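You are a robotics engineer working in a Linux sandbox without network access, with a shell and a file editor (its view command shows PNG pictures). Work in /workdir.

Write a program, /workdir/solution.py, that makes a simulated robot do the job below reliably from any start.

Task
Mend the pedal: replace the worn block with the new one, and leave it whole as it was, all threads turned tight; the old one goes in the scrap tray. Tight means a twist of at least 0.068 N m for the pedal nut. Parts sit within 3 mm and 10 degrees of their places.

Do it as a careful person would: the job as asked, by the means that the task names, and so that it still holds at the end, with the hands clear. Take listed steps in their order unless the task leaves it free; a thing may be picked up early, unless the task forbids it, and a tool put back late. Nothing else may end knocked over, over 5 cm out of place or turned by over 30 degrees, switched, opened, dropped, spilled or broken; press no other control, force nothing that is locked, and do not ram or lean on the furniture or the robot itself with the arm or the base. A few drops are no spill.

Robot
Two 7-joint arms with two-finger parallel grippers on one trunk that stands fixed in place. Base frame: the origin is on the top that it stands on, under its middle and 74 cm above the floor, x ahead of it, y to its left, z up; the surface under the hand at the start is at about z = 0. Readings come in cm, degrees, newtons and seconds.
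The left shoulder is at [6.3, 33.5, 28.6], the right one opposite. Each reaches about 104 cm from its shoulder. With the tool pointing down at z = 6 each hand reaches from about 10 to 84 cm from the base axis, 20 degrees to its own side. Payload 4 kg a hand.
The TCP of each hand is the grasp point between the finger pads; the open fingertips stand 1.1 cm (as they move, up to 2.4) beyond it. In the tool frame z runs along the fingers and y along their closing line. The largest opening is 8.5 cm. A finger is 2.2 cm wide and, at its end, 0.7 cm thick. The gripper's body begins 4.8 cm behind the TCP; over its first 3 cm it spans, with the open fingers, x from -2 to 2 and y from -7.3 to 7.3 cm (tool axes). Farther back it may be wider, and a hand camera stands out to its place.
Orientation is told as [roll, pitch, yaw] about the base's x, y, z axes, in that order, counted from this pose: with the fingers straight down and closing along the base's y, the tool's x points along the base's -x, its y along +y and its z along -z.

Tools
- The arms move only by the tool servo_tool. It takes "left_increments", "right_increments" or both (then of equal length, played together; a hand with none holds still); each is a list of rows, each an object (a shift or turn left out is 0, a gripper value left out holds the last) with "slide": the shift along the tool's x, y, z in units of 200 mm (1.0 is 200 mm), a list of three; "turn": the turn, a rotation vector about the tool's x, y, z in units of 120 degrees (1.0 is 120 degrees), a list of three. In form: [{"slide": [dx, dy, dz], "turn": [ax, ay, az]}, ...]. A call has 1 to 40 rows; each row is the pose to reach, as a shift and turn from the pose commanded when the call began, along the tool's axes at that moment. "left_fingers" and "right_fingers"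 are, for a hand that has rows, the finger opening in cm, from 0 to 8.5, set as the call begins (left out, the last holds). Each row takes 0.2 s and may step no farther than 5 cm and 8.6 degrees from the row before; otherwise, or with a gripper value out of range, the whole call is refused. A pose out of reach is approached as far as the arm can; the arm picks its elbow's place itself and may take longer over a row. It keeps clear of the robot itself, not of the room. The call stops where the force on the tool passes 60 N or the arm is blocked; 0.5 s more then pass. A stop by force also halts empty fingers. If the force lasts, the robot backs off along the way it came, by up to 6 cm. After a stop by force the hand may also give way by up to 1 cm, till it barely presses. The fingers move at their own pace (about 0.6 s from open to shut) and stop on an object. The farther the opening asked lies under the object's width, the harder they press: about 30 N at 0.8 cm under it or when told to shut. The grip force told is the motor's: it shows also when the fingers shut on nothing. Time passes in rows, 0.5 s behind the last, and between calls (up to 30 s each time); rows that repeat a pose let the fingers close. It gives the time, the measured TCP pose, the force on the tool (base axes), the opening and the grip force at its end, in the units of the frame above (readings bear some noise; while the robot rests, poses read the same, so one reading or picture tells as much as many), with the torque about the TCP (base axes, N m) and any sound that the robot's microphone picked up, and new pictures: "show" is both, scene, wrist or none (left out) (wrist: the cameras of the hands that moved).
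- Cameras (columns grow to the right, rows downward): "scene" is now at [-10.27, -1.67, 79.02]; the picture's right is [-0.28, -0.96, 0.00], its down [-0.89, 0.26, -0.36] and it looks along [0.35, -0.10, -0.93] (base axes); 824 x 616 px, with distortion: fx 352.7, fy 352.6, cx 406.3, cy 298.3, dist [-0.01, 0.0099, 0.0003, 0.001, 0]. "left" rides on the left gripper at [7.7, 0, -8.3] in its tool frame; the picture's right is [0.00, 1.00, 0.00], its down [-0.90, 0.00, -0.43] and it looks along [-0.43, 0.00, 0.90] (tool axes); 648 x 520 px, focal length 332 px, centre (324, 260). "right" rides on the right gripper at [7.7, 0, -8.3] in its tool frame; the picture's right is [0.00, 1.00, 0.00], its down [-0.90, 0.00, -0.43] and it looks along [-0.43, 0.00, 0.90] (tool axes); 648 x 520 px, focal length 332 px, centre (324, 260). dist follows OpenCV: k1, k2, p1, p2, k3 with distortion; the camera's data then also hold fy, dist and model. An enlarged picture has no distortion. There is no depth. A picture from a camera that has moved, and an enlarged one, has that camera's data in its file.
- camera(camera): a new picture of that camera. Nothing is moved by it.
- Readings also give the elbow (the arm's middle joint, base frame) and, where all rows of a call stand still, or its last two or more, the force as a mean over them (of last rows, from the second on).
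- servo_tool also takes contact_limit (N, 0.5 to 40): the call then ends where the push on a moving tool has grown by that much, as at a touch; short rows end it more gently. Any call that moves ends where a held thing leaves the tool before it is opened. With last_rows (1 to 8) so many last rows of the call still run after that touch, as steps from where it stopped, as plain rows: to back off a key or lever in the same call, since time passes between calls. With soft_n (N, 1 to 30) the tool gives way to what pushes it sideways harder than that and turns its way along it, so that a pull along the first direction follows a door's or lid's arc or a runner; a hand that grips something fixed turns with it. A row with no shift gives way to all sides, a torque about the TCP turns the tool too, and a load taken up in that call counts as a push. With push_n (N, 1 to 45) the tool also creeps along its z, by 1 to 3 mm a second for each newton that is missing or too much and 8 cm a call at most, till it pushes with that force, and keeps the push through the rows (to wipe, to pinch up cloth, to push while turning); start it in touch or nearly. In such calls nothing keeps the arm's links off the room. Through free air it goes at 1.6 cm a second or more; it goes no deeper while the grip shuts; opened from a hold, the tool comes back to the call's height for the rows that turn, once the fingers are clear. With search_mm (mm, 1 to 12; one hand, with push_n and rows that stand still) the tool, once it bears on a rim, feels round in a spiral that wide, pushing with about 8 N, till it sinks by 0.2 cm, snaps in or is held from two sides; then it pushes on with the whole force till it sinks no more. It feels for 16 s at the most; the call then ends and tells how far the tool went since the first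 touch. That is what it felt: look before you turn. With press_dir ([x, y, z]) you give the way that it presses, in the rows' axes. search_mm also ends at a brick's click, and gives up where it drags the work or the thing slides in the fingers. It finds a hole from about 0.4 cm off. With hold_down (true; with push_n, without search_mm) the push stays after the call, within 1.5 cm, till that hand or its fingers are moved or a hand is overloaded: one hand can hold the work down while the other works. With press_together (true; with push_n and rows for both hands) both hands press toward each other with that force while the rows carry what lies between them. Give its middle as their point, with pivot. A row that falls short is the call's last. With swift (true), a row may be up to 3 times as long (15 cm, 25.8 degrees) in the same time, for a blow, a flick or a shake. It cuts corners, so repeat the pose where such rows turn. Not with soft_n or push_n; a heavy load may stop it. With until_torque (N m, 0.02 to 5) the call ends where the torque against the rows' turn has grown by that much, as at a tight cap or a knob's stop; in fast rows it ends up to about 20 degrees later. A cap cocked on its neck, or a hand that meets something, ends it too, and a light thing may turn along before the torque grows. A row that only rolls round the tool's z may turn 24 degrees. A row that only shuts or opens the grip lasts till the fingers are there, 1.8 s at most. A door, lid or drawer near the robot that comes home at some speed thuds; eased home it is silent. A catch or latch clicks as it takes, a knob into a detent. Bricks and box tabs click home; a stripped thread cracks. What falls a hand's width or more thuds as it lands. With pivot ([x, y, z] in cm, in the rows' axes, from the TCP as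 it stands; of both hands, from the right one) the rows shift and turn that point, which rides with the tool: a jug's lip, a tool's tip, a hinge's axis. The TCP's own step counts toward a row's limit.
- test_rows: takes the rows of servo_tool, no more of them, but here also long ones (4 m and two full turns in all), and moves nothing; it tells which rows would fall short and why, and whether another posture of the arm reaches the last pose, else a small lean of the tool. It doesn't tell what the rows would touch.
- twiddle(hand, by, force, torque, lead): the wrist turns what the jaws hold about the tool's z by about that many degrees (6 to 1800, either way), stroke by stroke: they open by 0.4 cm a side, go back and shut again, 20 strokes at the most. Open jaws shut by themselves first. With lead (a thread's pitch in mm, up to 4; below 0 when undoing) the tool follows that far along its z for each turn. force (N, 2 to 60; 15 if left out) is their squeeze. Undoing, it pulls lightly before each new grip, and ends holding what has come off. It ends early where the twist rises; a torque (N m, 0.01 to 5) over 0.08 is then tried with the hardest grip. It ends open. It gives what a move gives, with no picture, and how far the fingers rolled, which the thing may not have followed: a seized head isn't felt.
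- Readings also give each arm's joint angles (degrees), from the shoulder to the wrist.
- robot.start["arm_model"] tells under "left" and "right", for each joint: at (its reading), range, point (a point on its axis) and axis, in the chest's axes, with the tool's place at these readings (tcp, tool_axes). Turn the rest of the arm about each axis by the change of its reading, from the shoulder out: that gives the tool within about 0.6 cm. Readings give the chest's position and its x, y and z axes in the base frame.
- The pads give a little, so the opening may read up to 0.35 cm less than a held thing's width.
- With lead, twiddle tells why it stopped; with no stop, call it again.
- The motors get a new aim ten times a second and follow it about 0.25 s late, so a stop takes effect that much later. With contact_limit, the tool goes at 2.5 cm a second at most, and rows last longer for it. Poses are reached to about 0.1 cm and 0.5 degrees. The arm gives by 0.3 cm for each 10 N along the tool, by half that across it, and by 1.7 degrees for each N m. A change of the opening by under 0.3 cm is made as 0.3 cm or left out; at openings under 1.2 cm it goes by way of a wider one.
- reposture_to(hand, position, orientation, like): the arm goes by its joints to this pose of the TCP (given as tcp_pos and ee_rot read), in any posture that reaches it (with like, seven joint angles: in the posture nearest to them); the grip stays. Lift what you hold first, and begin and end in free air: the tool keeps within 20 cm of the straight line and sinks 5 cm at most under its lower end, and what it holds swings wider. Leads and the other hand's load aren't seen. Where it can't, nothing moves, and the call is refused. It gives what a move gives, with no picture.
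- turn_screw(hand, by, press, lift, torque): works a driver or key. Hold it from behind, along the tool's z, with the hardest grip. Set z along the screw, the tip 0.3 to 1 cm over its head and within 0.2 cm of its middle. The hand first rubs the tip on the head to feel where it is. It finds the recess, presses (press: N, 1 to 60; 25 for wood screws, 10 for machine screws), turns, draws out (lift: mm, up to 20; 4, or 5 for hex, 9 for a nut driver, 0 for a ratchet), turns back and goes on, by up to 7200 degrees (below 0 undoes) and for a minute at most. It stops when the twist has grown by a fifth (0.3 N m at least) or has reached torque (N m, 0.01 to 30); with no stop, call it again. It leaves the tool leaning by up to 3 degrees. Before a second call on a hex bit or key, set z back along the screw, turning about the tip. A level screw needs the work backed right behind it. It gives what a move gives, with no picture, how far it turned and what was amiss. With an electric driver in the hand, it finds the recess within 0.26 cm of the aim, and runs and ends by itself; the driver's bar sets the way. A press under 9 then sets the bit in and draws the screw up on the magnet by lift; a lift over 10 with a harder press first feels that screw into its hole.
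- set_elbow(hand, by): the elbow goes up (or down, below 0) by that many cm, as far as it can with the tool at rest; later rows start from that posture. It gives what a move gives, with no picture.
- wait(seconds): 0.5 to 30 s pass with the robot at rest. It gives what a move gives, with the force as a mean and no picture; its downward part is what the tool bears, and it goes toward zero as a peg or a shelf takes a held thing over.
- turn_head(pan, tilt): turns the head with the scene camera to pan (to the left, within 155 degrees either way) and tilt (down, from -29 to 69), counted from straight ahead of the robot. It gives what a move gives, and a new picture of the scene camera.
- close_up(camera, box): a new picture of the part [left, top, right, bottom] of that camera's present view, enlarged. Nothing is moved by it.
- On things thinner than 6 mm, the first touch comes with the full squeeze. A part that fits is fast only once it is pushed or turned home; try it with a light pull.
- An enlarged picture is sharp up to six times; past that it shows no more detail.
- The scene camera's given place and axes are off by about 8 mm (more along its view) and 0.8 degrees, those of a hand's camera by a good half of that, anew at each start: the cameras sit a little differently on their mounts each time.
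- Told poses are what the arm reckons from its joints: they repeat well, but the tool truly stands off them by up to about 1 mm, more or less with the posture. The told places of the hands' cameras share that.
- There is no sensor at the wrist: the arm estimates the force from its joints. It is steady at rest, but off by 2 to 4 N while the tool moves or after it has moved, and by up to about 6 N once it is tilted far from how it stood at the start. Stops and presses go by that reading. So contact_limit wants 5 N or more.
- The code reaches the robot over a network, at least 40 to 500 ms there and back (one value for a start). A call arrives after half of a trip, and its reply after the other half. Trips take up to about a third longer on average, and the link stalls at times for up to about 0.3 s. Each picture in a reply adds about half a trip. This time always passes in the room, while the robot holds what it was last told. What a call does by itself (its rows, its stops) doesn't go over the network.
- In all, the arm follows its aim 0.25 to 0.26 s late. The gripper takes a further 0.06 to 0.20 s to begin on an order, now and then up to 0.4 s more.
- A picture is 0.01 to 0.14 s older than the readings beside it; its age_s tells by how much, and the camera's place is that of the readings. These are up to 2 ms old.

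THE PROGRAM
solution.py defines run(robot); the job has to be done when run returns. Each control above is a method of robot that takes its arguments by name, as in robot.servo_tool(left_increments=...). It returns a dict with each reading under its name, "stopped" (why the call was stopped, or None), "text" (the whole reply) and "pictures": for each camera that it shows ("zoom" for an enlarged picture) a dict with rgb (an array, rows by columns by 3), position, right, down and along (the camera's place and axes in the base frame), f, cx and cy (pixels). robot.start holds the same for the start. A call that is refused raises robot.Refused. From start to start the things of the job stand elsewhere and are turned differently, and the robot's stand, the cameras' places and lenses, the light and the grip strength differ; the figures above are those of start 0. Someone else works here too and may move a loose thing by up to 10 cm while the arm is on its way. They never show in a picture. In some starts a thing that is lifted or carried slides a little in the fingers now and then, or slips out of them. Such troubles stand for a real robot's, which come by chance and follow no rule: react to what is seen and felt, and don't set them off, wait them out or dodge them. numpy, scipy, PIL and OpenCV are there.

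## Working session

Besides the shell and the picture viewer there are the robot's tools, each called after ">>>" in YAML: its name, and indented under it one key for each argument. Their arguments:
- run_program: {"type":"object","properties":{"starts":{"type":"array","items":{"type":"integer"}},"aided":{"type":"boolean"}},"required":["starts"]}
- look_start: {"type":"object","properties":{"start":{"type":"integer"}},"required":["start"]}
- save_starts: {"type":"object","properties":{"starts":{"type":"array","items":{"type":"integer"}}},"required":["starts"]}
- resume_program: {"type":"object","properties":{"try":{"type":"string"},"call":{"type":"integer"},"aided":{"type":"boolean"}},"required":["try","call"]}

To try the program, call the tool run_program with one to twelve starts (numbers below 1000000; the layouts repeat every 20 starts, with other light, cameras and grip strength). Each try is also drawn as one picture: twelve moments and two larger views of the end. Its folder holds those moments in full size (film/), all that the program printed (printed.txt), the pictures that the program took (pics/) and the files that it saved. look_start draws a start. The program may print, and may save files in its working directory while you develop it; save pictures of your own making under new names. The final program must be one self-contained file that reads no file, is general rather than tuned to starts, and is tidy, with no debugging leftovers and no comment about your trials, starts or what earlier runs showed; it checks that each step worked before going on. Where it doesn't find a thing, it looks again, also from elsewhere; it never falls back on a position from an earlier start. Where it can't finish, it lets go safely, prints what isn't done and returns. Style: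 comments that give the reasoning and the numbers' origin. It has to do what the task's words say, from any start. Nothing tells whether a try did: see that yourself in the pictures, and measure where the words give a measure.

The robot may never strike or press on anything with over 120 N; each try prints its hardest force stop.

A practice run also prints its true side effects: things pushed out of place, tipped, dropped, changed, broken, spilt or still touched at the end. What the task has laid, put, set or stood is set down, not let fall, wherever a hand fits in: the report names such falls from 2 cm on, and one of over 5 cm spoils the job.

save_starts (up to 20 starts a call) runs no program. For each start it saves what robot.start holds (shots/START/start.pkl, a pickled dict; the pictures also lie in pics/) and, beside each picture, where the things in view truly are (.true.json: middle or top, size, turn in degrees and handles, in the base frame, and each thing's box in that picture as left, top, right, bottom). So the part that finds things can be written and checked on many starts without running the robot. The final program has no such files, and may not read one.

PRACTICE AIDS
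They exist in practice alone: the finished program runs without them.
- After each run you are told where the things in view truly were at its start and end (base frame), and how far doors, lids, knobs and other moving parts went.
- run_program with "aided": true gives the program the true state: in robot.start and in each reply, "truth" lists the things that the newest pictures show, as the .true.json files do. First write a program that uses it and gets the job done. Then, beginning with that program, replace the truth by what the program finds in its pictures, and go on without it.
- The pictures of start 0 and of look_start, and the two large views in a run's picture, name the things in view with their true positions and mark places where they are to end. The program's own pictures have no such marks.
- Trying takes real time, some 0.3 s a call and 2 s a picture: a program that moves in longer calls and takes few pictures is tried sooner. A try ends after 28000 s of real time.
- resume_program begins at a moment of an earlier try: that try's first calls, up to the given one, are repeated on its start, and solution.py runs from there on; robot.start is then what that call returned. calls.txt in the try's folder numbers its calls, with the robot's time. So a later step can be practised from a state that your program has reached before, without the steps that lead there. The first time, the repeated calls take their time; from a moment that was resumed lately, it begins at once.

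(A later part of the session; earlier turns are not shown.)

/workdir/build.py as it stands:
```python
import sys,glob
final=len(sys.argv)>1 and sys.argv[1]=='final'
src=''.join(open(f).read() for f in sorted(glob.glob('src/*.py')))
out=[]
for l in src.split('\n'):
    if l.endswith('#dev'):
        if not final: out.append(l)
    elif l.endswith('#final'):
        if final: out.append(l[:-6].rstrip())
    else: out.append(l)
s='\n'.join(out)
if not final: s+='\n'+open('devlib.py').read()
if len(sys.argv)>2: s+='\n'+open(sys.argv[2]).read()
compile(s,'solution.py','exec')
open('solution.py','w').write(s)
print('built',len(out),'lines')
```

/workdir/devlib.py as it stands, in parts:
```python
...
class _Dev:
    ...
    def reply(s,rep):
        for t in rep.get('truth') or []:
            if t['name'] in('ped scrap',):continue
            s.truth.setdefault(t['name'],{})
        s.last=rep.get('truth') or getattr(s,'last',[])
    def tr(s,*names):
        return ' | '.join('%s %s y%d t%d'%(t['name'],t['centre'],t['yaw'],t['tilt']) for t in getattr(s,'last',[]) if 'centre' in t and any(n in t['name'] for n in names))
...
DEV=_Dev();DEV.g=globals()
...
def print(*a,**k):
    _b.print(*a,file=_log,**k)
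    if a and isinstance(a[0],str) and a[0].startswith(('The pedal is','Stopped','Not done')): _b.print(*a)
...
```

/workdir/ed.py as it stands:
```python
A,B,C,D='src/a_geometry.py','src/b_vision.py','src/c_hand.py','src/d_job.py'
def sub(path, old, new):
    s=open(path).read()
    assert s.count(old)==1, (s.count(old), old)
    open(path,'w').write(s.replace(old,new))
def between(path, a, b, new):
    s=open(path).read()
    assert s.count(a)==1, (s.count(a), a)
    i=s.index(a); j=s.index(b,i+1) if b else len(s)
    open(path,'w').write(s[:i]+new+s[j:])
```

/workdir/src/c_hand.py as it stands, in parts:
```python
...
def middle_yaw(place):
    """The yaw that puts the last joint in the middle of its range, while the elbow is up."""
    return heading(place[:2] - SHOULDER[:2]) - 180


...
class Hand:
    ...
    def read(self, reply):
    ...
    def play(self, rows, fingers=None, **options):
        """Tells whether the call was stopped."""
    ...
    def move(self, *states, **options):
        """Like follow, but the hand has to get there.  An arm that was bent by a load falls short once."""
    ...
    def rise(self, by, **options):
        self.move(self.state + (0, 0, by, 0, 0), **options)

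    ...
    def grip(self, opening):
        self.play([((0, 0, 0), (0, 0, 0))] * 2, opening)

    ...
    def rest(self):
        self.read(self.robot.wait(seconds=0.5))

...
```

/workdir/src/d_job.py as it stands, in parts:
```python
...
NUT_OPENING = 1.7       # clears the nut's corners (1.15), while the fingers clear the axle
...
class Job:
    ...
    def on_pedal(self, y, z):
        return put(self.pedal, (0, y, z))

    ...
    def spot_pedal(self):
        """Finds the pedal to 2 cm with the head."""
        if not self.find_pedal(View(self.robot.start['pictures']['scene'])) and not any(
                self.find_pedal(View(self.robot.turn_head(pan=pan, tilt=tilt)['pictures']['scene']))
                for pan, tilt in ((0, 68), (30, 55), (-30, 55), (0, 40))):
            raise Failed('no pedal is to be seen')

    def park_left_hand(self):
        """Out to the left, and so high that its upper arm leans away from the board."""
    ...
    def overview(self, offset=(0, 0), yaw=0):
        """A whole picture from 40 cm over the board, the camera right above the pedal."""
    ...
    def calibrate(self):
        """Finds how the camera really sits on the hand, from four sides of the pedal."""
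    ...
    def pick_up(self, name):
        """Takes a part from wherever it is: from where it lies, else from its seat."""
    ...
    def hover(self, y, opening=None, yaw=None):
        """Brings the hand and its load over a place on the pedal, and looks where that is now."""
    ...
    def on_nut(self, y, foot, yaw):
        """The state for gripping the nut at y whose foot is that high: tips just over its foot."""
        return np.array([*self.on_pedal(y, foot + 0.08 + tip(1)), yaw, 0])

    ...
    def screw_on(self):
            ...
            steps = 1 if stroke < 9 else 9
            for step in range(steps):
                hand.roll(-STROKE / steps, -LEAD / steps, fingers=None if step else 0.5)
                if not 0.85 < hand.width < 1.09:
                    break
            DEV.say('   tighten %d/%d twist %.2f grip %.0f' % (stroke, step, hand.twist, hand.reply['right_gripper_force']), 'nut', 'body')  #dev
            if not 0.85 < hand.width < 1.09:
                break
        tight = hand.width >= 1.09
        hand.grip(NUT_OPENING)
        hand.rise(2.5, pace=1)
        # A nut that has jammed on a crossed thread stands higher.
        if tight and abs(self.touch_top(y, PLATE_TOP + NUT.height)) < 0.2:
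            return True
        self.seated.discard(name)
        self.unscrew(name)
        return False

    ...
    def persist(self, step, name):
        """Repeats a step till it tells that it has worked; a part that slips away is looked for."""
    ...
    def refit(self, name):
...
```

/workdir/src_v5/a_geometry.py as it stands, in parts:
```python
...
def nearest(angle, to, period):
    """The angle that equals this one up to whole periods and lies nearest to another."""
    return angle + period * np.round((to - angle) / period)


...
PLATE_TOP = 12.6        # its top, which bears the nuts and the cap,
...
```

>>> run_program:
  starts: [20,21,22,23,24,25,26,27,28,29]

```text
start 20: the program ran to its end; ended at 876 s after 436 calls; force stops 0; side effects: none; picture: runs/039_start20/film.png
truly, at the start (base frame, cm): rubber block middle [23.5, 11.3, 9.4], turned -90.0 degrees; new block middle [31.2, 9.4, 4.7], turned -78.0 degrees; end plate middle [23.5, 8.0, 13.3], turned -90.0 degrees; pedal nut middle [23.5, 11.3, 14.0], turned -90.0 degrees; pedal nut middle [23.5, 4.7, 14.0], turned -90.0 degrees; pedal cap middle [23.5, 8.0, 14.2], turned -90.0 degrees; worn block middle [23.5, 4.7, 9.4], turned -90.0 degrees; ped scrap top [23.0, -8.5, 1.3], turned -90.0 degrees; pedal leaflet middle [51.1, 2.3, 13.3], turned -91.0 degrees; pedal body middle [23.5, 8.0, 7.5], turned -90.0 degrees; pedal board middle [23.0, 8.0, 0.8], turned -90.0 degrees; scrap tray middle [23.0, -8.5, 2.3], turned -90.0 degrees
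truly, at the end (base frame, cm): rubber block middle [23.5, 11.3, 9.4], turned -90.0 degrees; new block middle [23.5, 4.7, 9.4], turned 0.0 degrees; end plate middle [23.6, 8.0, 13.3], turned -90.0 degrees; pedal nut middle [23.5, 11.3, 14.0], turned 75.0 degrees; pedal nut middle [23.5, 4.7, 14.0], turned 36.0 degrees; pedal cap middle [23.5, 8.0, 14.2], turned -166.0 degrees; worn block middle [23.0, -8.5, 5.1], turned -90.0 degrees; ped scrap top [23.0, -8.5, 1.3], turned -90.0 degrees; pedal body middle [23.5, 8.0, 7.5], turned -90.0 degrees; pedal leaflet middle [51.1, 2.3, 13.3], turned -91.0 degrees; pedal board middle [23.0, 8.0, 0.8], turned -90.0 degrees; scrap tray middle [23.0, -8.5, 2.3], turned -90.0 degrees
The pedal is mended.

start 21: the program ran to its end; ended at 1024 s after 474 calls; force stops 0; side effects: none; picture: runs/039_start21/film.png
truly, at the start (base frame, cm): rubber block middle [23.5, 16.3, 9.4], turned -90.0 degrees; new block middle [23.5, 21.4, 4.7], turned 31.0 degrees; end plate middle [23.5, 13.0, 13.3], turned -90.0 degrees; pedal nut middle [23.5, 16.3, 14.0], turned -90.0 degrees; pedal nut middle [23.5, 9.7, 14.0], turned -90.0 degrees; pedal cap middle [23.5, 13.0, 14.2], turned -90.0 degrees; worn block middle [23.5, 9.7, 9.4], turned -90.0 degrees; ped scrap top [23.0, -3.5, 1.3], turned -90.0 degrees; pedal leaflet middle [48.8, 11.6, 13.3], turned -98.0 degrees; pedal body middle [23.5, 13.0, 7.5], turned -90.0 degrees; scrap tray middle [23.0, -3.5, 2.3], turned -90.0 degrees; pedal board middle [23.0, 13.0, 0.8], turned -90.0 degrees
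truly, at the end (base frame, cm): rubber block middle [23.8, 16.5, 9.4], turned -90.0 degrees; new block middle [23.8, 9.9, 9.4], turned 0.0 degrees; end plate middle [23.8, 13.2, 13.3], turned -90.0 degrees; pedal nut middle [23.8, 16.5, 14.0], turned -14.0 degrees; pedal nut middle [23.8, 9.9, 14.0], turned -177.0 degrees; pedal cap middle [23.8, 13.2, 14.2], turned -149.0 degrees; worn block middle [23.1, -3.5, 5.1], turned -91.0 degrees; ped scrap top [23.1, -3.4, 1.3], turned -90.0 degrees; pedal body middle [23.8, 13.2, 7.5], turned -90.0 degrees; pedal leaflet middle [48.8, 11.6, 13.3], turned -98.0 degrees; pedal board middle [23.1, 13.1, 0.8], turned -90.0 degrees; scrap tray middle [23.1, -3.4, 2.3], turned -90.0 degrees
The pedal is mended.

start 22: the program ran to its end; ended at 859 s after 435 calls; force stops 0; side effects: none; picture: runs/039_start22/film.png
truly, at the start (base frame, cm): rubber block middle [28.5, 6.3, 9.4], turned -90.0 degrees; new block middle [35.2, 3.7, 4.7], turned 100.0 degrees; end plate middle [28.5, 3.0, 13.3], turned -90.0 degrees; pedal nut middle [28.5, 6.3, 14.0], turned -90.0 degrees; pedal nut middle [28.5, -0.3, 14.0], turned -90.0 degrees; pedal cap middle [28.5, 3.0, 14.2], turned -90.0 degrees; worn block middle [28.5, -0.3, 9.4], turned -90.0 degrees; ped scrap top [28.0, -13.5, 1.3], turned -90.0 degrees; pedal leaflet middle [53.2, 8.8, 13.3], turned -100.0 degrees; scrap tray middle [28.0, -13.5, 2.3], turned -90.0 degrees; pedal body middle [28.5, 3.0, 7.5], turned -90.0 degrees; pedal board middle [28.0, 3.0, 0.8], turned -90.0 degrees
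truly, at the end (base frame, cm): rubber block middle [28.7, 6.2, 9.4], turned -90.0 degrees; new block middle [28.7, -0.3, 9.4], turned 180.0 degrees; end plate middle [28.7, 2.9, 13.3], turned -90.0 degrees; pedal nut middle [28.7, 6.2, 14.0], turned 63.0 degrees; pedal nut middle [28.6, -0.4, 14.0], turned -146.0 degrees; pedal cap middle [28.7, 2.9, 14.2], turned -120.0 degrees; worn block middle [28.2, -13.5, 5.1], turned -180.0 degrees; ped scrap top [28.0, -13.5, 1.3], turned -90.0 degrees; pedal body middle [28.7, 2.9, 7.5], turned -90.0 degrees; pedal leaflet middle [53.2, 8.8, 13.3], turned -100.0 degrees; pedal board middle [28.0, 3.0, 0.8], turned -90.0 degrees; scrap tray middle [28.0, -13.5, 2.3], turned -90.0 degrees
The pedal is mended.

start 23: the program ran to its end; ended at 1063 s after 496 calls; force stops 0; side effects: none; picture: runs/039_start23/film.png
truly, at the start (base frame, cm): rubber block middle [23.5, 11.3, 9.4], turned -90.0 degrees; new block middle [21.2, 27.8, 4.7], turned -34.0 degrees; end plate middle [23.5, 8.0, 13.3], turned -90.0 degrees; pedal nut middle [23.5, 11.3, 14.0], turned -90.0 degrees; pedal nut middle [23.5, 4.7, 14.0], turned -90.0 degrees; pedal cap middle [23.5, 8.0, 14.2], turned -90.0 degrees; worn block middle [23.5, 4.7, 9.4], turned -90.0 degrees; ped scrap top [23.0, -8.5, 1.3], turned -90.0 degrees; pedal leaflet middle [48.8, 5.2, 13.3], turned -91.0 degrees; scrap tray middle [23.0, -8.5, 2.3], turned -90.0 degrees; pedal body middle [23.5, 8.0, 7.5], turned -90.0 degrees; pedal board middle [23.0, 8.0, 0.8], turned -90.0 degrees
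truly, at the end (base frame, cm): rubber block middle [23.5, 11.4, 9.4], turned -90.0 degrees; new block middle [23.5, 4.8, 9.4], turned 0.0 degrees; end plate middle [23.5, 8.0, 13.3], turned -90.0 degrees; pedal nut middle [23.5, 11.3, 14.0], turned -166.0 degrees; pedal nut middle [23.4, 4.7, 14.0], turned 165.0 degrees; pedal cap middle [23.5, 8.0, 14.2], turned -149.0 degrees; worn block middle [22.9, -8.4, 5.1], turned -91.0 degrees; ped scrap top [23.0, -8.5, 1.3], turned -90.0 degrees; pedal body middle [23.5, 8.0, 7.5], turned -90.0 degrees; pedal leaflet middle [48.8, 5.2, 13.3], turned -91.0 degrees; pedal board middle [23.0, 8.0, 0.8], turned -90.0 degrees; scrap tray middle [23.0, -8.5, 2.3], turned -90.0 degrees
The pedal is mended.

start 24: the program ran to its end; ended at 932 s after 447 calls; force stops 0; side effects: none; picture: runs/039_start24/film.png
truly, at the start (base frame, cm): rubber block middle [23.5, 11.3, 9.4], turned -90.0 degrees; new block middle [22.9, 30.8, 4.7], turned 140.0 degrees; end plate middle [23.5, 8.0, 13.3], turned -90.0 degrees; pedal nut middle [23.5, 11.3, 14.0], turned -90.0 degrees; pedal nut middle [23.5, 4.7, 14.0], turned -90.0 degrees; pedal cap middle [23.5, 8.0, 14.2], turned -90.0 degrees; worn block middle [23.5, 4.7, 9.4], turned -90.0 degrees; ped scrap top [23.0, -8.5, 1.3], turned -90.0 degrees; pedal leaflet middle [45.6, 16.1, 13.3], turned -92.0 degrees; pedal body middle [23.5, 8.0, 7.5], turned -90.0 degrees; scrap tray middle [23.0, -8.5, 2.3], turned -90.0 degrees; pedal board middle [23.0, 8.0, 0.8], turned -90.0 degrees
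truly, at the end (base frame, cm): rubber block middle [23.4, 11.3, 9.4], turned -90.0 degrees; new block middle [23.5, 4.7, 9.4], turned 180.0 degrees; end plate middle [23.5, 8.0, 13.3], turned -90.0 degrees; pedal nut middle [23.5, 11.3, 14.0], turned 76.0 degrees; pedal nut middle [23.4, 4.7, 14.0], turned -140.0 degrees; pedal cap middle [23.5, 8.0, 14.2], turned 45.0 degrees; worn block middle [23.0, -8.3, 5.1], turned -91.0 degrees; ped scrap top [23.0, -8.5, 1.3], turned -90.0 degrees; pedal leaflet middle [45.6, 16.1, 13.3], turned -92.0 degrees; pedal body middle [23.5, 8.0, 7.5], turned -90.0 degrees; pedal board middle [23.0, 8.0, 0.8], turned -90.0 degrees; scrap tray middle [23.0, -8.5, 2.3], turned -90.0 degrees
The pedal is mended.

start 25: the program ran to its end; ended at 949 s after 443 calls; force stops 0; side effects: none; picture: runs/039_start25/film.png
truly, at the start (base frame, cm): rubber block middle [28.5, 11.3, 9.4], turned -90.0 degrees; new block middle [34.3, 16.7, 4.7], turned 158.0 degrees; end plate middle [28.5, 8.0, 13.3], turned -90.0 degrees; pedal nut middle [28.5, 11.3, 14.0], turned -90.0 degrees; pedal nut middle [28.5, 4.7, 14.0], turned -90.0 degrees; pedal cap middle [28.5, 8.0, 14.2], turned -90.0 degrees; worn block middle [28.5, 4.7, 9.4], turned -90.0 degrees; ped scrap top [28.0, -8.5, 1.3], turned -90.0 degrees; pedal body middle [28.5, 8.0, 7.5], turned -90.0 degrees; pedal leaflet middle [53.2, 6.1, 13.3], turned -87.0 degrees; pedal board middle [28.0, 8.0, 0.8], turned -90.0 degrees; scrap tray middle [28.0, -8.5, 2.3], turned -90.0 degrees
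truly, at the end (base frame, cm): rubber block middle [28.6, 11.6, 9.4], turned -90.0 degrees; new block middle [28.6, 5.0, 9.4], turned -180.0 degrees; end plate middle [28.6, 8.3, 13.3], turned -90.0 degrees; pedal nut middle [28.6, 11.6, 14.0], turned -121.0 degrees; pedal nut middle [28.6, 5.0, 14.0], turned 30.0 degrees; pedal cap middle [28.6, 8.3, 14.2], turned -106.0 degrees; worn block middle [28.1, -8.4, 5.1], turned -90.0 degrees; ped scrap top [28.0, -8.4, 1.3], turned -90.0 degrees; pedal body middle [28.6, 8.3, 7.5], turned -90.0 degrees; pedal leaflet middle [53.2, 6.1, 13.3], turned -87.0 degrees; pedal board middle [28.0, 8.1, 0.8], turned -90.0 degrees; scrap tray middle [28.0, -8.4, 2.3], turned -90.0 degrees
The pedal is mended.

start 26: the program ran to its end; ended at 837 s after 444 calls; force stops 0; side effects: none; picture: runs/039_start26/film.png
truly, at the start (base frame, cm): rubber block middle [18.5, 1.3, 9.4], turned -90.0 degrees; new block middle [23.3, 18.4, 4.7], turned -88.0 degrees; end plate middle [18.5, -2.0, 13.3], turned -90.0 degrees; pedal nut middle [18.5, 1.3, 14.0], turned -90.0 degrees; pedal nut middle [18.5, -5.3, 14.0], turned -90.0 degrees; pedal cap middle [18.5, -2.0, 14.2], turned -90.0 degrees; worn block middle [18.5, -5.3, 9.4], turned -90.0 degrees; ped scrap top [18.0, -18.5, 1.3], turned -90.0 degrees; pedal leaflet middle [39.9, 5.6, 13.3], turned -91.0 degrees; scrap tray middle [18.0, -18.5, 2.3], turned -90.0 degrees
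truly, at the end (base frame, cm): rubber block middle [18.6, 1.4, 9.4], turned -91.0 degrees; new block middle [18.6, -5.3, 9.4], turned -90.0 degrees; end plate middle [18.6, -2.0, 13.3], turned -90.0 degrees; pedal nut middle [18.6, 1.3, 14.0], turned -117.0 degrees; pedal nut middle [18.6, -5.3, 14.0], turned 127.0 degrees; pedal cap middle [18.6, -2.0, 14.2], turned -85.0 degrees; worn block middle [20.1, -15.5, 5.1], turned -90.0 degrees; ped scrap top [18.0, -18.5, 1.3], turned -90.0 degrees; pedal leaflet middle [39.9, 5.6, 13.3], turned -91.0 degrees; pedal body middle [18.6, -2.0, 7.5], turned -90.0 degrees; pedal board middle [18.0, -2.0, 0.8], turned -90.0 degrees; scrap tray middle [18.0, -18.5, 2.3], turned -90.0 degrees
The pedal is mended.

start 27: the program ran to its end; ended at 969 s after 485 calls; force stops 0; side effects: none; picture: runs/039_start27/film.png
truly, at the start (base frame, cm): rubber block middle [23.5, 21.3, 9.4], turned -90.0 degrees; new block middle [24.5, 9.9, 4.7], turned -1.0 degrees; end plate middle [23.5, 18.0, 13.3], turned -90.0 degrees; pedal nut middle [23.5, 21.3, 14.0], turned -90.0 degrees; pedal nut middle [23.5, 14.7, 14.0], turned -90.0 degrees; pedal cap middle [23.5, 18.0, 14.2], turned -90.0 degrees; worn block middle [23.5, 14.7, 9.4], turned -90.0 degrees; ped scrap top [23.0, 1.5, 1.3], turned -90.0 degrees; pedal leaflet middle [47.0, 8.5, 13.3], turned -92.0 degrees; pedal body middle [23.5, 18.0, 7.5], turned -90.0 degrees; scrap tray middle [23.0, 1.5, 2.3], turned -90.0 degrees; pedal board middle [23.0, 18.0, 0.8], turned -90.0 degrees
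truly, at the end (base frame, cm): rubber block middle [23.7, 21.4, 9.4], turned -90.0 degrees; new block middle [23.7, 14.8, 9.4], turned 1.0 degrees; end plate middle [23.7, 18.1, 13.3], turned -89.0 degrees; pedal nut middle [23.7, 21.4, 14.0], turned -96.0 degrees; pedal nut middle [23.7, 14.8, 14.0], turned -121.0 degrees; pedal cap middle [23.7, 18.1, 14.2], turned -150.0 degrees; worn block middle [23.0, 1.6, 5.1], turned -91.0 degrees; ped scrap top [23.1, 1.5, 1.3], turned -90.0 degrees; pedal body middle [23.7, 18.1, 7.5], turned -90.0 degrees; pedal leaflet middle [47.0, 8.5, 13.3], turned -92.0 degrees; pedal board middle [23.1, 18.0, 0.8], turned -90.0 degrees; scrap tray middle [23.1, 1.5, 2.3], turned -90.0 degrees
The pedal is mended.

start 28: the program ran to its end; ended at 943 s after 446 calls; force stops 0; side effects: none; picture: runs/039_start28/film.png
truly, at the start (base frame, cm): rubber block middle [33.5, 6.3, 9.4], turned -90.0 degrees; new block middle [38.7, 19.0, 4.7], turned 76.0 degrees; end plate middle [33.5, 3.0, 13.3], turned -90.0 degrees; pedal nut middle [33.5, 6.3, 14.0], turned -90.0 degrees; pedal nut middle [33.5, -0.3, 14.0], turned -90.0 degrees; pedal cap middle [33.5, 3.0, 14.2], turned -90.0 degrees; worn block middle [33.5, -0.3, 9.4], turned -90.0 degrees; ped scrap top [33.0, -13.5, 1.3], turned -90.0 degrees; scrap tray middle [33.0, -13.5, 2.3], turned -90.0 degrees; pedal leaflet middle [56.0, 8.9, 13.3], turned -94.0 degrees; pedal body middle [33.5, 3.0, 7.5], turned -90.0 degrees; pedal board middle [33.0, 3.0, 0.8], turned -90.0 degrees
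truly, at the end (base frame, cm): rubber block middle [33.6, 6.2, 9.4], turned -90.0 degrees; new block middle [33.6, -0.4, 9.4], turned 90.0 degrees; end plate middle [33.6, 2.9, 13.3], turned -90.0 degrees; pedal nut middle [33.6, 6.2, 14.0], turned 124.0 degrees; pedal nut middle [33.6, -0.4, 14.0], turned 98.0 degrees; pedal cap middle [33.6, 2.9, 14.2], turned -104.0 degrees; worn block middle [33.2, -13.5, 5.1], turned -180.0 degrees; ped scrap top [33.0, -13.5, 1.3], turned -90.0 degrees; pedal leaflet middle [56.0, 8.9, 13.3], turned -94.0 degrees; pedal body middle [33.6, 2.9, 7.5], turned -90.0 degrees; pedal board middle [33.0, 3.0, 0.8], turned -90.0 degrees; scrap tray middle [33.0, -13.5, 2.3], turned -90.0 degrees
The pedal is mended.

start 29: the program ran to its end; ended at 898 s after 449 calls; force stops 0; side effects: none; picture: runs/039_start29/film.png
truly, at the start (base frame, cm): rubber block middle [28.5, 11.3, 9.4], turned -90.0 degrees; new block middle [34.4, 27.3, 4.7], turned -92.0 degrees; end plate middle [28.5, 8.0, 13.3], turned -90.0 degrees; pedal nut middle [28.5, 11.3, 14.0], turned -90.0 degrees; pedal nut middle [28.5, 4.7, 14.0], turned -90.0 degrees; pedal cap middle [28.5, 8.0, 14.2], turned -90.0 degrees; worn block middle [28.5, 4.7, 9.4], turned -90.0 degrees; ped scrap top [28.0, -8.5, 1.3], turned -90.0 degrees; scrap tray middle [28.0, -8.5, 2.3], turned -90.0 degrees; pedal leaflet middle [54.4, 5.4, 13.3], turned -100.0 degrees; pedal body middle [28.5, 8.0, 7.5], turned -90.0 degrees; pedal board middle [28.0, 8.0, 0.8], turned -90.0 degrees
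truly, at the end (base frame, cm): rubber block middle [28.4, 11.3, 9.4], turned -90.0 degrees; new block middle [28.5, 4.7, 9.4], turned -90.0 degrees; end plate middle [28.5, 8.0, 13.3], turned -90.0 degrees; pedal nut middle [28.5, 11.3, 14.0], turned -106.0 degrees; pedal nut middle [28.5, 4.7, 14.0], turned 94.0 degrees; pedal cap middle [28.5, 8.0, 14.2], turned -80.0 degrees; worn block middle [28.0, -8.5, 5.1], turned -89.0 degrees; ped scrap top [28.0, -8.5, 1.3], turned -90.0 degrees; pedal body middle [28.5, 8.0, 7.5], turned -90.0 degrees; pedal leaflet middle [54.4, 5.4, 13.3], turned -100.0 degrees; pedal board middle [28.0, 8.0, 0.8], turned -90.0 degrees; scrap tray middle [28.0, -8.5, 2.3], turned -90.0 degrees
The pedal is mended.
```

```bash
cd /workdir && cp solution.py final_v1.py && for d in runs/032_start*; do echo $d; grep -B1 'touched top' $d/log.txt | grep tighten | cut -c1-120; done
```

```text
runs/032_start0
[ 684.3]    tighten 12/1 twist 0.23 grip 19: p [23.53  4.66 16.07] yaw -47.1 tilt -0.3 w 1.12 F [-0.3  0.6  2.6] el [26.
[ 859.1]    tighten 11/6 twist 0.27 grip 18: p [23.5  11.34 16.04] yaw -148.2 tilt -0.0 w 1.12 F [-0.1  0.3  1.8] el [17
runs/032_start1
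[ 726.0]    tighten 12/0 twist 0.02 grip 21: p [23.61  9.7  16.07] yaw -26.1 tilt 0.0 w 1.13 F [-2.4  2.5 -0.6] el [25.9
[ 907.4]    tighten 11/7 twist 0.07 grip 21: p [23.6  16.22 15.95] yaw -165.5 tilt -0.0 w 1.15 F [-0.8 -0.3 -2.1] el [17
runs/032_start14
[ 740.9]    tighten 11/7 twist -0.04 grip 21: p [23.58  9.54 15.92] yaw -165.4 tilt -0.3 w 1.17 F [-2.1  1.5 -0.6] el [1
[ 949.6]    tighten 11/5 twist 0.04 grip 10: p [23.58 16.07 15.96] yaw -125.8 tilt 0.2 w 1.09 F [-1.3  0.9  0.7] el [19.
runs/032_start2
[ 636.7]    tighten 11/7 twist 0.06 grip 22: p [28.4  -0.37 15.88] yaw -176.0 tilt -0.3 w 1.13 F [-1.7 -1.   1.6] el [19
[ 815.3]    tighten 12/2 twist 0.12 grip 24: p [28.35  6.25 15.99] yaw -76.3 tilt 0.0 w 1.13 F [-0.7  0.   2.7] el [25.0
runs/032_start3
[ 604.9]    tighten 11/7 twist 0.13 grip 27: p [23.66  4.64 15.93] yaw -168.2 tilt -0.4 w 1.09 F [-1.4 -0.2  1.7] el [17
[ 765.4]    tighten 11/7 twist 0.16 grip 25: p [23.69 11.27 16.05] yaw -166.8 tilt 0.2 w 1.16 F [0.  0.1 0.9] el [16.1, 
runs/032_start4
[ 643.6]    tighten 12/2 twist -0.22 grip 18: p [23.5   4.68 16.08] yaw -67.9 tilt -0.1 w 1.15 F [-1.3 -0.3 -0.3] el [24
[ 814.5]    tighten 12/0 twist -0.02 grip 19: p [23.47 11.31 16.04] yaw -27.5 tilt 0.0 w 1.15 F [-1.6  1.3 -0.3] el [26.
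runs/032_start5
[ 658.2]    tighten 11/7 twist 0.11 grip 25: p [28.47  4.81 15.92] yaw -173.9 tilt 0.0 w 1.11 F [-1.7 -1.8  2.5] el [18.
[ 831.2]    tighten 12/1 twist 0.06 grip 27: p [28.53 11.51 16.  ] yaw -52.8 tilt 0.1 w 1.11 F [-1.2  0.   1.2] el [25.7
runs/032_start9
[ 710.3]    tighten 11/8 twist -0.06 grip 22: p [28.42  4.61 15.87] yaw -193.1 tilt -0.1 w 1.16 F [2.6 0.7 0.8] el [17.2
[ 959.2]    tighten 11/8 twist 0.08 grip 23: p [28.38 11.26 15.89] yaw -193.0 tilt 0.3 w 1.16 F [ 1.4 -0.4 -2. ] el [17.
```

View /workdir/runs/039_start21/film.png

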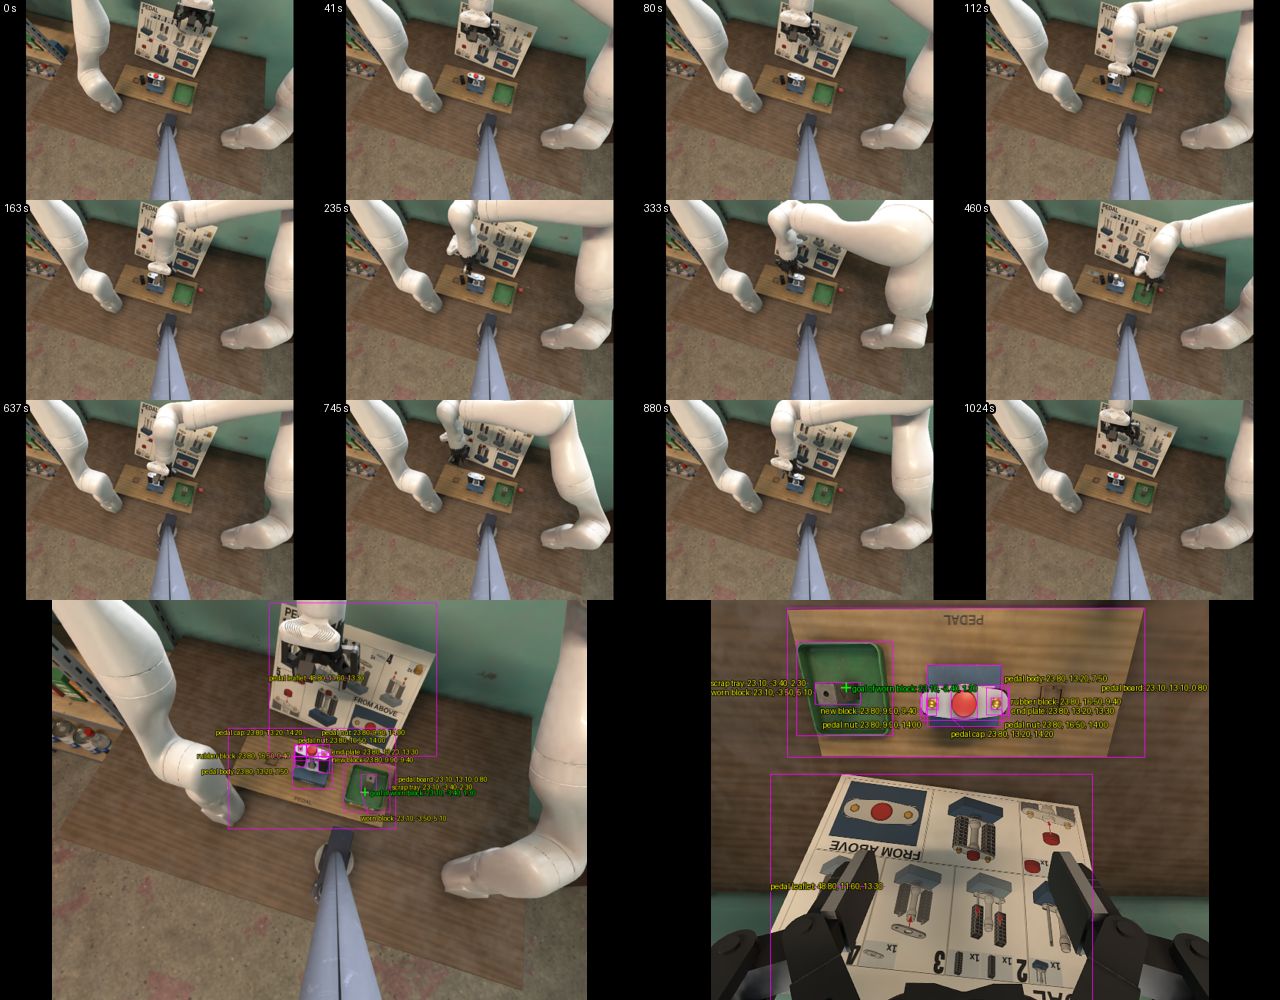

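```bash
cd /workdir && cat > twist.py <<'EOF'
def run(robot):
    job = Job(robot); hand = job.hand
    job.spot_pedal(); job.park_left_hand(); job.calibrate()
    def nut_yaw(y):
        DEV.got(robot.camera(camera='right'))
        p = job.on_pedal(y, 13)
        c = [t for t in DEV.last if t['name'] == 'pedal nut']
        t = min(c, key=lambda t: np.linalg.norm(np.array(t['centre']) - p))
        return t['yaw'] if np.linalg.norm(np.array(t['centre']) - p) < 2 else None
    def probe(name, tag):
        y = job.seats[name][0]
        job.hover(y, NUT_OPENING)
        yaw0 = nut_yaw(y)
        state = job.on_nut(y, PLATE_TOP, nearest(yaw0, middle_yaw(hand.place), 60))
        hand.move(np.array([*state[:2], hand.place[2], *state[3:]]))
        hand.move(state + (0, 0, 1.8, 0, 0)); hand.move(state)
        for k, by in enumerate((2, 4, 6, 9, 13, 18)):
            hand.grip(0); hand.rest(); a = hand.twist
            hand.play([((0, 0, 0), (0, 0, by * s)) for s in (0.33, 0.66, 1, 1)]); hand.rest()
            b, w, g = hand.twist, hand.width, hand.reply['right_gripper_force']
            hand.grip(NUT_OPENING); hand.rest(); c = hand.twist
            print('PROBE %s %s by %d: twist held-open %.3f (before %.3f held %.3f open %.3f) w %.2f grip %.0f nut %s -> %s' % (tag, name, by, b - c, a, b, c, w, g, yaw0, nut_yaw(y)))
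            hand.move(state + (0, 0, 0.4, 0, 0)); hand.move(state)
        hand.rise(3)
    job.persist(job.strip, 'cap')
    probe('second nut', 'original')
    job.pick_up('first nut')
    print('refit', job.refit('first nut'))
    probe('first nut', 'mine')
    job.overview()
EOF
python3 - <<'EOF'
from ed import *
sub(D,"""        tight = hand.width >= 1.09
        hand.grip(NUT_OPENING)
""","""        tight = hand.width >= 1.09
        hand.rest(); held_twist = hand.twist  #dev
        hand.grip(NUT_OPENING)
        hand.rest(); print('   TWIST left in the jaws %.3f' % (held_twist - hand.twist))  #dev
""")
EOF
python3 build.py dev twist.py
```

```text
built 1688 lines
```

>>> run_program:
  starts: [14,4,9]
  aided: true

```text
start 14: the program ran to its end; ended at 527 s after 282 calls; force stops 0; side effects: none; picture: runs/040_start14/film.png
truly, at the start (base frame, cm): rubber block middle [23.5, 16.3, 9.4], turned -90.0 degrees; new block middle [24.5, 31.4, 4.7], turned 66.0 degrees; end plate middle [23.5, 13.0, 13.3], turned -90.0 degrees; pedal nut middle [23.5, 16.3, 14.0], turned -90.0 degrees; pedal nut middle [23.5, 9.7, 14.0], turned -90.0 degrees; pedal cap middle [23.5, 13.0, 14.2], turned -90.0 degrees; worn block middle [23.5, 9.7, 9.4], turned -90.0 degrees; ped scrap top [23.0, -3.5, 1.3], turned -90.0 degrees; pedal leaflet middle [50.4, 8.5, 13.3], turned -98.0 degrees; scrap tray middle [23.0, -3.5, 2.3], turned -90.0 degrees; pedal body middle [23.5, 13.0, 7.5], turned -90.0 degrees; pedal board middle [23.0, 13.0, 0.8], turned -90.0 degrees
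truly, at the end (base frame, cm): rubber block middle [23.5, 16.3, 9.4], turned -90.0 degrees; new block middle [24.5, 31.4, 4.7], turned 66.0 degrees; end plate middle [23.5, 13.0, 13.3], turned -90.0 degrees; pedal nut middle [23.5, 16.3, 14.0], turned -106.0 degrees; pedal nut middle [23.5, 9.7, 14.0], turned 61.0 degrees; pedal cap middle [30.1, 25.0, 1.6], turned 180.0 degrees; worn block middle [23.5, 9.7, 9.4], turned -90.0 degrees; ped scrap top [23.0, -3.5, 1.3], turned -90.0 degrees; pedal body middle [23.5, 13.0, 7.5], turned -90.0 degrees; pedal leaflet middle [50.4, 8.5, 13.3], turned -98.0 degrees; pedal board middle [23.0, 13.0, 0.8], turned -90.0 degrees; scrap tray middle [23.0, -3.5, 2.3], turned -90.0 degrees

start 4: the program ran to its end; ended at 460 s after 274 calls; force stops 0; side effects: none; picture: runs/040_start4/film.png
truly, at the start (base frame, cm): rubber block middle [23.5, 11.3, 9.4], turned -90.0 degrees; new block middle [22.9, 30.8, 4.7], turned 140.0 degrees; end plate middle [23.5, 8.0, 13.3], turned -90.0 degrees; pedal nut middle [23.5, 11.3, 14.0], turned -90.0 degrees; pedal nut middle [23.5, 4.7, 14.0], turned -90.0 degrees; pedal cap middle [23.5, 8.0, 14.2], turned -90.0 degrees; worn block middle [23.5, 4.7, 9.4], turned -90.0 degrees; ped scrap top [23.0, -8.5, 1.3], turned -90.0 degrees; pedal leaflet middle [45.6, 16.1, 13.3], turned -92.0 degrees; scrap tray middle [23.0, -8.5, 2.3], turned -90.0 degrees; pedal body middle [23.5, 8.0, 7.5], turned -90.0 degrees; pedal board middle [23.0, 8.0, 0.8], turned -90.0 degrees
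truly, at the end (base frame, cm): rubber block middle [23.4, 11.2, 9.4], turned -90.0 degrees; new block middle [22.9, 30.8, 4.7], turned 140.0 degrees; end plate middle [23.4, 7.9, 13.3], turned -90.0 degrees; pedal nut middle [23.4, 11.2, 14.0], turned -133.0 degrees; pedal nut middle [23.4, 4.6, 14.0], turned -121.0 degrees; pedal cap middle [29.0, 20.1, 1.6], turned -150.0 degrees; worn block middle [23.4, 4.6, 9.4], turned -90.0 degrees; ped scrap top [23.0, -8.5, 1.3], turned -90.0 degrees; pedal leaflet middle [45.6, 16.1, 13.3], turned -92.0 degrees; pedal body middle [23.4, 7.9, 7.5], turned -90.0 degrees; pedal board middle [23.0, 8.0, 0.8], turned -90.0 degrees; scrap tray middle [23.0, -8.5, 2.3], turned -90.0 degrees

start 9: the program ran to its end; ended at 519 s after 275 calls; force stops 0; side effects: none; picture: runs/040_start9/film.png
truly, at the start (base frame, cm): rubber block middle [28.5, 11.3, 9.4], turned -90.0 degrees; new block middle [34.4, 27.3, 4.7], turned -92.0 degrees; end plate middle [28.5, 8.0, 13.3], turned -90.0 degrees; pedal nut middle [28.5, 11.3, 14.0], turned -90.0 degrees; pedal nut middle [28.5, 4.7, 14.0], turned -90.0 degrees; pedal cap middle [28.5, 8.0, 14.2], turned -90.0 degrees; worn block middle [28.5, 4.7, 9.4], turned -90.0 degrees; ped scrap top [28.0, -8.5, 1.3], turned -90.0 degrees; pedal leaflet middle [54.4, 5.4, 13.3], turned -100.0 degrees; scrap tray middle [28.0, -8.5, 2.3], turned -90.0 degrees; pedal body middle [28.5, 8.0, 7.5], turned -90.0 degrees; pedal board middle [28.0, 8.0, 0.8], turned -90.0 degrees
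truly, at the end (base frame, cm): rubber block middle [28.4, 11.3, 9.4], turned -90.0 degrees; new block middle [34.4, 27.3, 4.7], turned -92.0 degrees; end plate middle [28.4, 8.0, 13.3], turned -90.0 degrees; pedal nut middle [28.4, 11.3, 14.0], turned -131.0 degrees; pedal nut middle [28.4, 4.7, 14.0], turned -75.0 degrees; pedal cap middle [22.9, 26.1, 1.6], turned -120.0 degrees; worn block middle [28.4, 4.7, 9.4], turned -90.0 degrees; ped scrap top [28.0, -8.5, 1.3], turned -90.0 degrees; pedal body middle [28.4, 8.0, 7.5], turned -90.0 degrees; pedal leaflet middle [54.4, 5.4, 13.3], turned -100.0 degrees; pedal board middle [28.0, 8.0, 0.8], turned -90.0 degrees; scrap tray middle [28.0, -8.5, 2.3], turned -90.0 degrees
```

```bash
cd /workdir && for d in runs/040_start*; do echo $d; grep -E 'PROBE|TWIST|refit|HEARD|tighten 1[1-9]' $d/log.txt | cut -c1-150; done
```

```text
runs/040_start14
   HEARD ['heard: pop']
PROBE original second nut by 2: twist held-open 0.020 (before 0.040 held 0.150 open 0.130) w 1.17 grip 21 nut -90.0 -> -92.0
PROBE original second nut by 4: twist held-open 0.000 (before -0.050 held 0.050 open 0.050) w 1.17 grip 21 nut -90.0 -> -96.0
PROBE original second nut by 6: twist held-open 0.040 (before 0.030 held 0.140 open 0.100) w 1.17 grip 21 nut -90.0 -> -101.0
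PROBE original second nut by 9: twist held-open 0.030 (before -0.030 held 0.110 open 0.080) w 1.17 grip 21 nut -90.0 -> -104.0
PROBE original second nut by 13: twist held-open -0.010 (before 0.000 held 0.010 open 0.020) w 1.17 grip 21 nut -90.0 -> -106.0
PROBE original second nut by 18: twist held-open 0.000 (before 0.160 held 0.060 open 0.060) w 1.17 grip 21 nut -90.0 -> -108.0
[ 449.3]    tighten 11/6 twist 0.06 grip 10: p [23.56  9.68 15.95] yaw -145.9 tilt -0.1 w 1.09 F [0.1 0.4 0.9] el [17.1, -15.19, 65.1]  pedal nut [23.
   TWIST left in the jaws -0.050
refit True
PROBE mine first nut by 2: twist held-open 0.000 (before 0.070 held 0.060 open 0.060) w 0.99 grip 21 nut 72.0 -> 70.0
PROBE mine first nut by 4: twist held-open 0.000 (before 0.160 held 0.010 open 0.010) w 1.17 grip 21 nut 72.0 -> 70.0
PROBE mine first nut by 6: twist held-open -0.010 (before 0.010 held -0.060 open -0.050) w 1.17 grip 21 nut 72.0 -> 70.0
PROBE mine first nut by 9: twist held-open 0.010 (before -0.050 held 0.010 open 0.000) w 1.17 grip 21 nut 72.0 -> 70.0
PROBE mine first nut by 13: twist held-open -0.050 (before 0.130 held -0.090 open -0.040) w 1.17 grip 20 nut 72.0 -> 61.0
PROBE mine first nut by 18: twist held-open -0.050 (before -0.010 held -0.130 open -0.080) w 1.17 grip 21 nut 72.0 -> 61.0
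runs/040_start4
   HEARD ['heard: pop']
PROBE original second nut by 2: twist held-open 0.020 (before -0.150 held -0.100 open -0.120) w 1.15 grip 30 nut -90.0 -> -92.0
PROBE original second nut by 4: twist held-open 0.010 (before -0.120 held -0.050 open -0.060) w 1.15 grip 30 nut -90.0 -> -95.0
PROBE original second nut by 6: twist held-open 0.120 (before -0.220 held -0.090 open -0.210) w 1.15 grip 29 nut -90.0 -> -101.0
PROBE original second nut by 9: twist held-open 0.060 (before -0.200 held -0.120 open -0.180) w 1.13 grip 30 nut -90.0 -> -110.0
PROBE original second nut by 13: twist held-open 0.100 (before -0.040 held -0.060 open -0.160) w 1.08 grip 30 nut -90.0 -> -127.0
PROBE original second nut by 18: twist held-open 0.060 (before -0.130 held 0.100 open 0.040) w 1.03 grip 30 nut -90.0 -> -134.0
[ 382.4]    tighten 11/7 twist 0.00 grip 18: p [23.44  4.62 16.  ] yaw -167.4 tilt -0.3 w 1.13 F [-2.   0.7  0.1] el [17.3, -19.0, 66.58]  pedal nut [
   TWIST left in the jaws 0.020
refit True
PROBE mine first nut by 2: twist held-open 0.010 (before -0.280 held -0.230 open -0.240) w 1.15 grip 30 nut -119.0 -> -119.0
PROBE mine first nut by 4: twist held-open -0.010 (before 0.070 held 0.040 open 0.050) w 1.15 grip 30 nut -119.0 -> -119.0
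PROBE mine first nut by 6: twist held-open 0.010 (before 0.010 held 0.040 open 0.030) w 1.15 grip 30 nut -119.0 -> -119.0
PROBE mine first nut by 9: twist held-open -0.030 (before 0.030 held -0.080 open -0.050) w 1.13 grip 30 nut -119.0 -> -119.0
PROBE mine first nut by 13: twist held-open -0.030 (before -0.220 held -0.210 open -0.180) w 1.13 grip 30 nut -119.0 -> -121.0
PROBE mine first nut by 18: twist held-open -0.050 (before -0.050 held -0.190 open -0.140) w 1.13 grip 30 nut -119.0 -> -121.0
runs/040_start9
   HEARD ['heard: pop']
PROBE original second nut by 2: twist held-open -0.020 (before -0.050 held -0.090 open -0.070) w 1.16 grip 35 nut -90.0 -> -92.0
PROBE original second nut by 4: twist held-open 0.000 (before -0.010 held -0.080 open -0.080) w 1.16 grip 36 nut -90.0 -> -96.0
PROBE original second nut by 6: twist held-open 0.010 (before -0.080 held -0.060 open -0.070) w 1.16 grip 36 nut -90.0 -> -102.0
PROBE original second nut by 9: twist held-open 0.040 (before -0.020 held -0.020 open -0.060) w 1.12 grip 36 nut -90.0 -> -111.0
PROBE original second nut by 13: twist held-open 0.100 (before -0.040 held 0.050 open -0.050) w 1.08 grip 36 nut -90.0 -> -122.0
PROBE original second nut by 18: twist held-open 0.100 (before -0.010 held 0.010 open -0.090) w 1.04 grip 36 nut -90.0 -> -132.0
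[ 426.1]    tighten 11/8 twist 0.10 grip 22: p [28.36  4.62 15.89] yaw -193.3 tilt 0.0 w 1.16 F [ 0.7 -1.2  1.1] el [17.41, -17.7, 66.1]  pedal nut [2
   TWIST left in the jaws 0.070
refit True
PROBE mine first nut by 2: twist held-open 0.040 (before 0.090 held 0.010 open -0.030) w 1.16 grip 36 nut -74.0 -> -74.0
PROBE mine first nut by 4: twist held-open 0.040 (before 0.050 held 0.030 open -0.010) w 1.16 grip 36 nut -74.0 -> -75.0
PROBE mine first nut by 6: twist held-open 0.050 (before -0.130 held -0.040 open -0.090) w 1.16 grip 36 nut -74.0 -> -75.0
PROBE mine first nut by 9: twist held-open 0.000 (before -0.020 held -0.160 open -0.160) w 1.16 grip 36 nut -74.0 -> -76.0
PROBE mine first nut by 13: twist held-open -0.160 (before -0.040 held -0.110 open 0.050) w 1.12 grip 36 nut -74.0 -> -76.0
PROBE mine first nut by 18: twist held-open 0.030 (before -0.110 held -0.070 open -0.100) w 1.08 grip 36 nut -74.0 -> -75.0
```

```bash
cd /workdir && cat > twist.py <<'EOF'
def run(robot):
    job = Job(robot); hand = job.hand
    job.spot_pedal(); job.park_left_hand(); job.calibrate()
    def nut_yaw(y):
        DEV.got(robot.camera(camera='right'))
        p = job.on_pedal(y, 13)
        c = [t for t in DEV.last if t['name'] == 'pedal nut']
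        t = min(c, key=lambda t: np.linalg.norm(np.array(t['centre']) - p))
        return t['yaw'] if np.linalg.norm(np.array(t['centre']) - p) < 2 else None
    def probe(name, tag):
        y = job.seats[name][0]
        job.hover(y, NUT_OPENING)
        yaw0 = nut_yaw(y)
        for torque in (0.05, 0.068, 0.08, 0.1, 0.13, 0.17):
            state = job.on_nut(y, PLATE_TOP, nearest(nut_yaw(y) + 30, middle_yaw(hand.place), 60))
            hand.move(np.array([*state[:2], hand.place[2], *state[3:]]), fingers=NUT_OPENING)
            hand.move(state + (0, 0, 1.8, 0, 0)); hand.move(state)
            hand.grip(0); w, g = hand.width, hand.reply['right_gripper_force']
            hand.read(robot.twiddle(hand='right', by=60, force=15, torque=torque, lead=1))
            text = [l for l in hand.reply['text'].split('\n') if not l.startswith(('left_', 'right_', 'chest', 'head', 'clock', 'truth'))]
            print('PROBE %s %s torque %.3f w %.2f g %.0f nut %s -> %s body %s %s' % (tag, name, torque, w, g, yaw0, nut_yaw(y), DEV.tr('body')[-10:], text))
            hand.grip(NUT_OPENING)
            hand.rise(2)
        hand.rise(1)
    job.persist(job.strip, 'cap')
    probe('second nut', 'original')
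    job.pick_up('first nut')
    print('refit', job.refit('first nut'))
    probe('first nut', 'mine')
    job.overview()
EOF
python3 build.py dev twist.py
```

```text
built 1688 lines
```

>>> run_program:
  starts: [14,9]
  aided: true

```text
start 14: the program ran to its end; ended at 624 s after 270 calls; force stops 0; side effects: none; picture: runs/041_start14/film.png
truly, at the start (base frame, cm): rubber block middle [23.5, 16.3, 9.4], turned -90.0 degrees; new block middle [24.5, 31.4, 4.7], turned 66.0 degrees; end plate middle [23.5, 13.0, 13.3], turned -90.0 degrees; pedal nut middle [23.5, 16.3, 14.0], turned -90.0 degrees; pedal nut middle [23.5, 9.7, 14.0], turned -90.0 degrees; pedal cap middle [23.5, 13.0, 14.2], turned -90.0 degrees; worn block middle [23.5, 9.7, 9.4], turned -90.0 degrees; ped scrap top [23.0, -3.5, 1.3], turned -90.0 degrees; pedal leaflet middle [50.4, 8.5, 13.3], turned -98.0 degrees; scrap tray middle [23.0, -3.5, 2.3], turned -90.0 degrees; pedal body middle [23.5, 13.0, 7.5], turned -90.0 degrees; pedal board middle [23.0, 13.0, 0.8], turned -90.0 degrees
truly, at the end (base frame, cm): rubber block middle [23.5, 16.2, 9.4], turned -90.0 degrees; new block middle [24.5, 31.4, 4.7], turned 66.0 degrees; end plate middle [23.5, 12.9, 13.3], turned -90.0 degrees; pedal nut middle [23.5, 16.2, 14.0], turned -126.0 degrees; pedal nut middle [23.5, 9.6, 14.0], turned 49.0 degrees; pedal cap middle [29.9, 25.0, 1.6], turned -180.0 degrees; worn block middle [23.5, 9.6, 9.4], turned -90.0 degrees; ped scrap top [23.0, -3.5, 1.3], turned -90.0 degrees; pedal body middle [23.5, 12.9, 7.5], turned -90.0 degrees; pedal leaflet middle [50.4, 8.5, 13.3], turned -98.0 degrees; pedal board middle [23.0, 13.0, 0.8], turned -90.0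 degrees; scrap tray middle [23.0, -3.5, 2.3], turned -90.0 degrees

start 9: the program ran to its end; ended at 627 s after 277 calls; force stops 0; side effects: none; picture: runs/041_start9/film.png
truly, at the start (base frame, cm): rubber block middle [28.5, 11.3, 9.4], turned -90.0 degrees; new block middle [34.4, 27.3, 4.7], turned -92.0 degrees; end plate middle [28.5, 8.0, 13.3], turned -90.0 degrees; pedal nut middle [28.5, 11.3, 14.0], turned -90.0 degrees; pedal nut middle [28.5, 4.7, 14.0], turned -90.0 degrees; pedal cap middle [28.5, 8.0, 14.2], turned -90.0 degrees; worn block middle [28.5, 4.7, 9.4], turned -90.0 degrees; ped scrap top [28.0, -8.5, 1.3], turned -90.0 degrees; pedal leaflet middle [54.4, 5.4, 13.3], turned -100.0 degrees; scrap tray middle [28.0, -8.5, 2.3], turned -90.0 degrees; pedal body middle [28.5, 8.0, 7.5], turned -90.0 degrees; pedal board middle [28.0, 8.0, 0.8], turned -90.0 degrees
truly, at the end (base frame, cm): rubber block middle [28.4, 11.3, 9.4], turned -91.0 degrees; new block middle [34.4, 27.3, 4.7], turned -92.0 degrees; end plate middle [28.4, 8.1, 13.3], turned -90.0 degrees; pedal nut middle [28.4, 11.3, 14.0], turned -136.0 degrees; pedal nut middle [28.3, 4.7, 14.0], turned 90.0 degrees; pedal cap middle [31.0, -19.0, 0.7], turned -90.0 degrees; worn block middle [28.4, 4.7, 9.4], turned -90.0 degrees; ped scrap top [27.9, -8.5, 1.3], turned -90.0 degrees; pedal body middle [28.4, 8.0, 7.5], turned -91.0 degrees; pedal leaflet middle [54.4, 5.4, 13.3], turned -100.0 degrees; pedal board middle [28.0, 8.0, 0.8], turned -90.0 degrees; scrap tray middle [27.9, -8.5, 2.3], turned -90.0 degrees
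```

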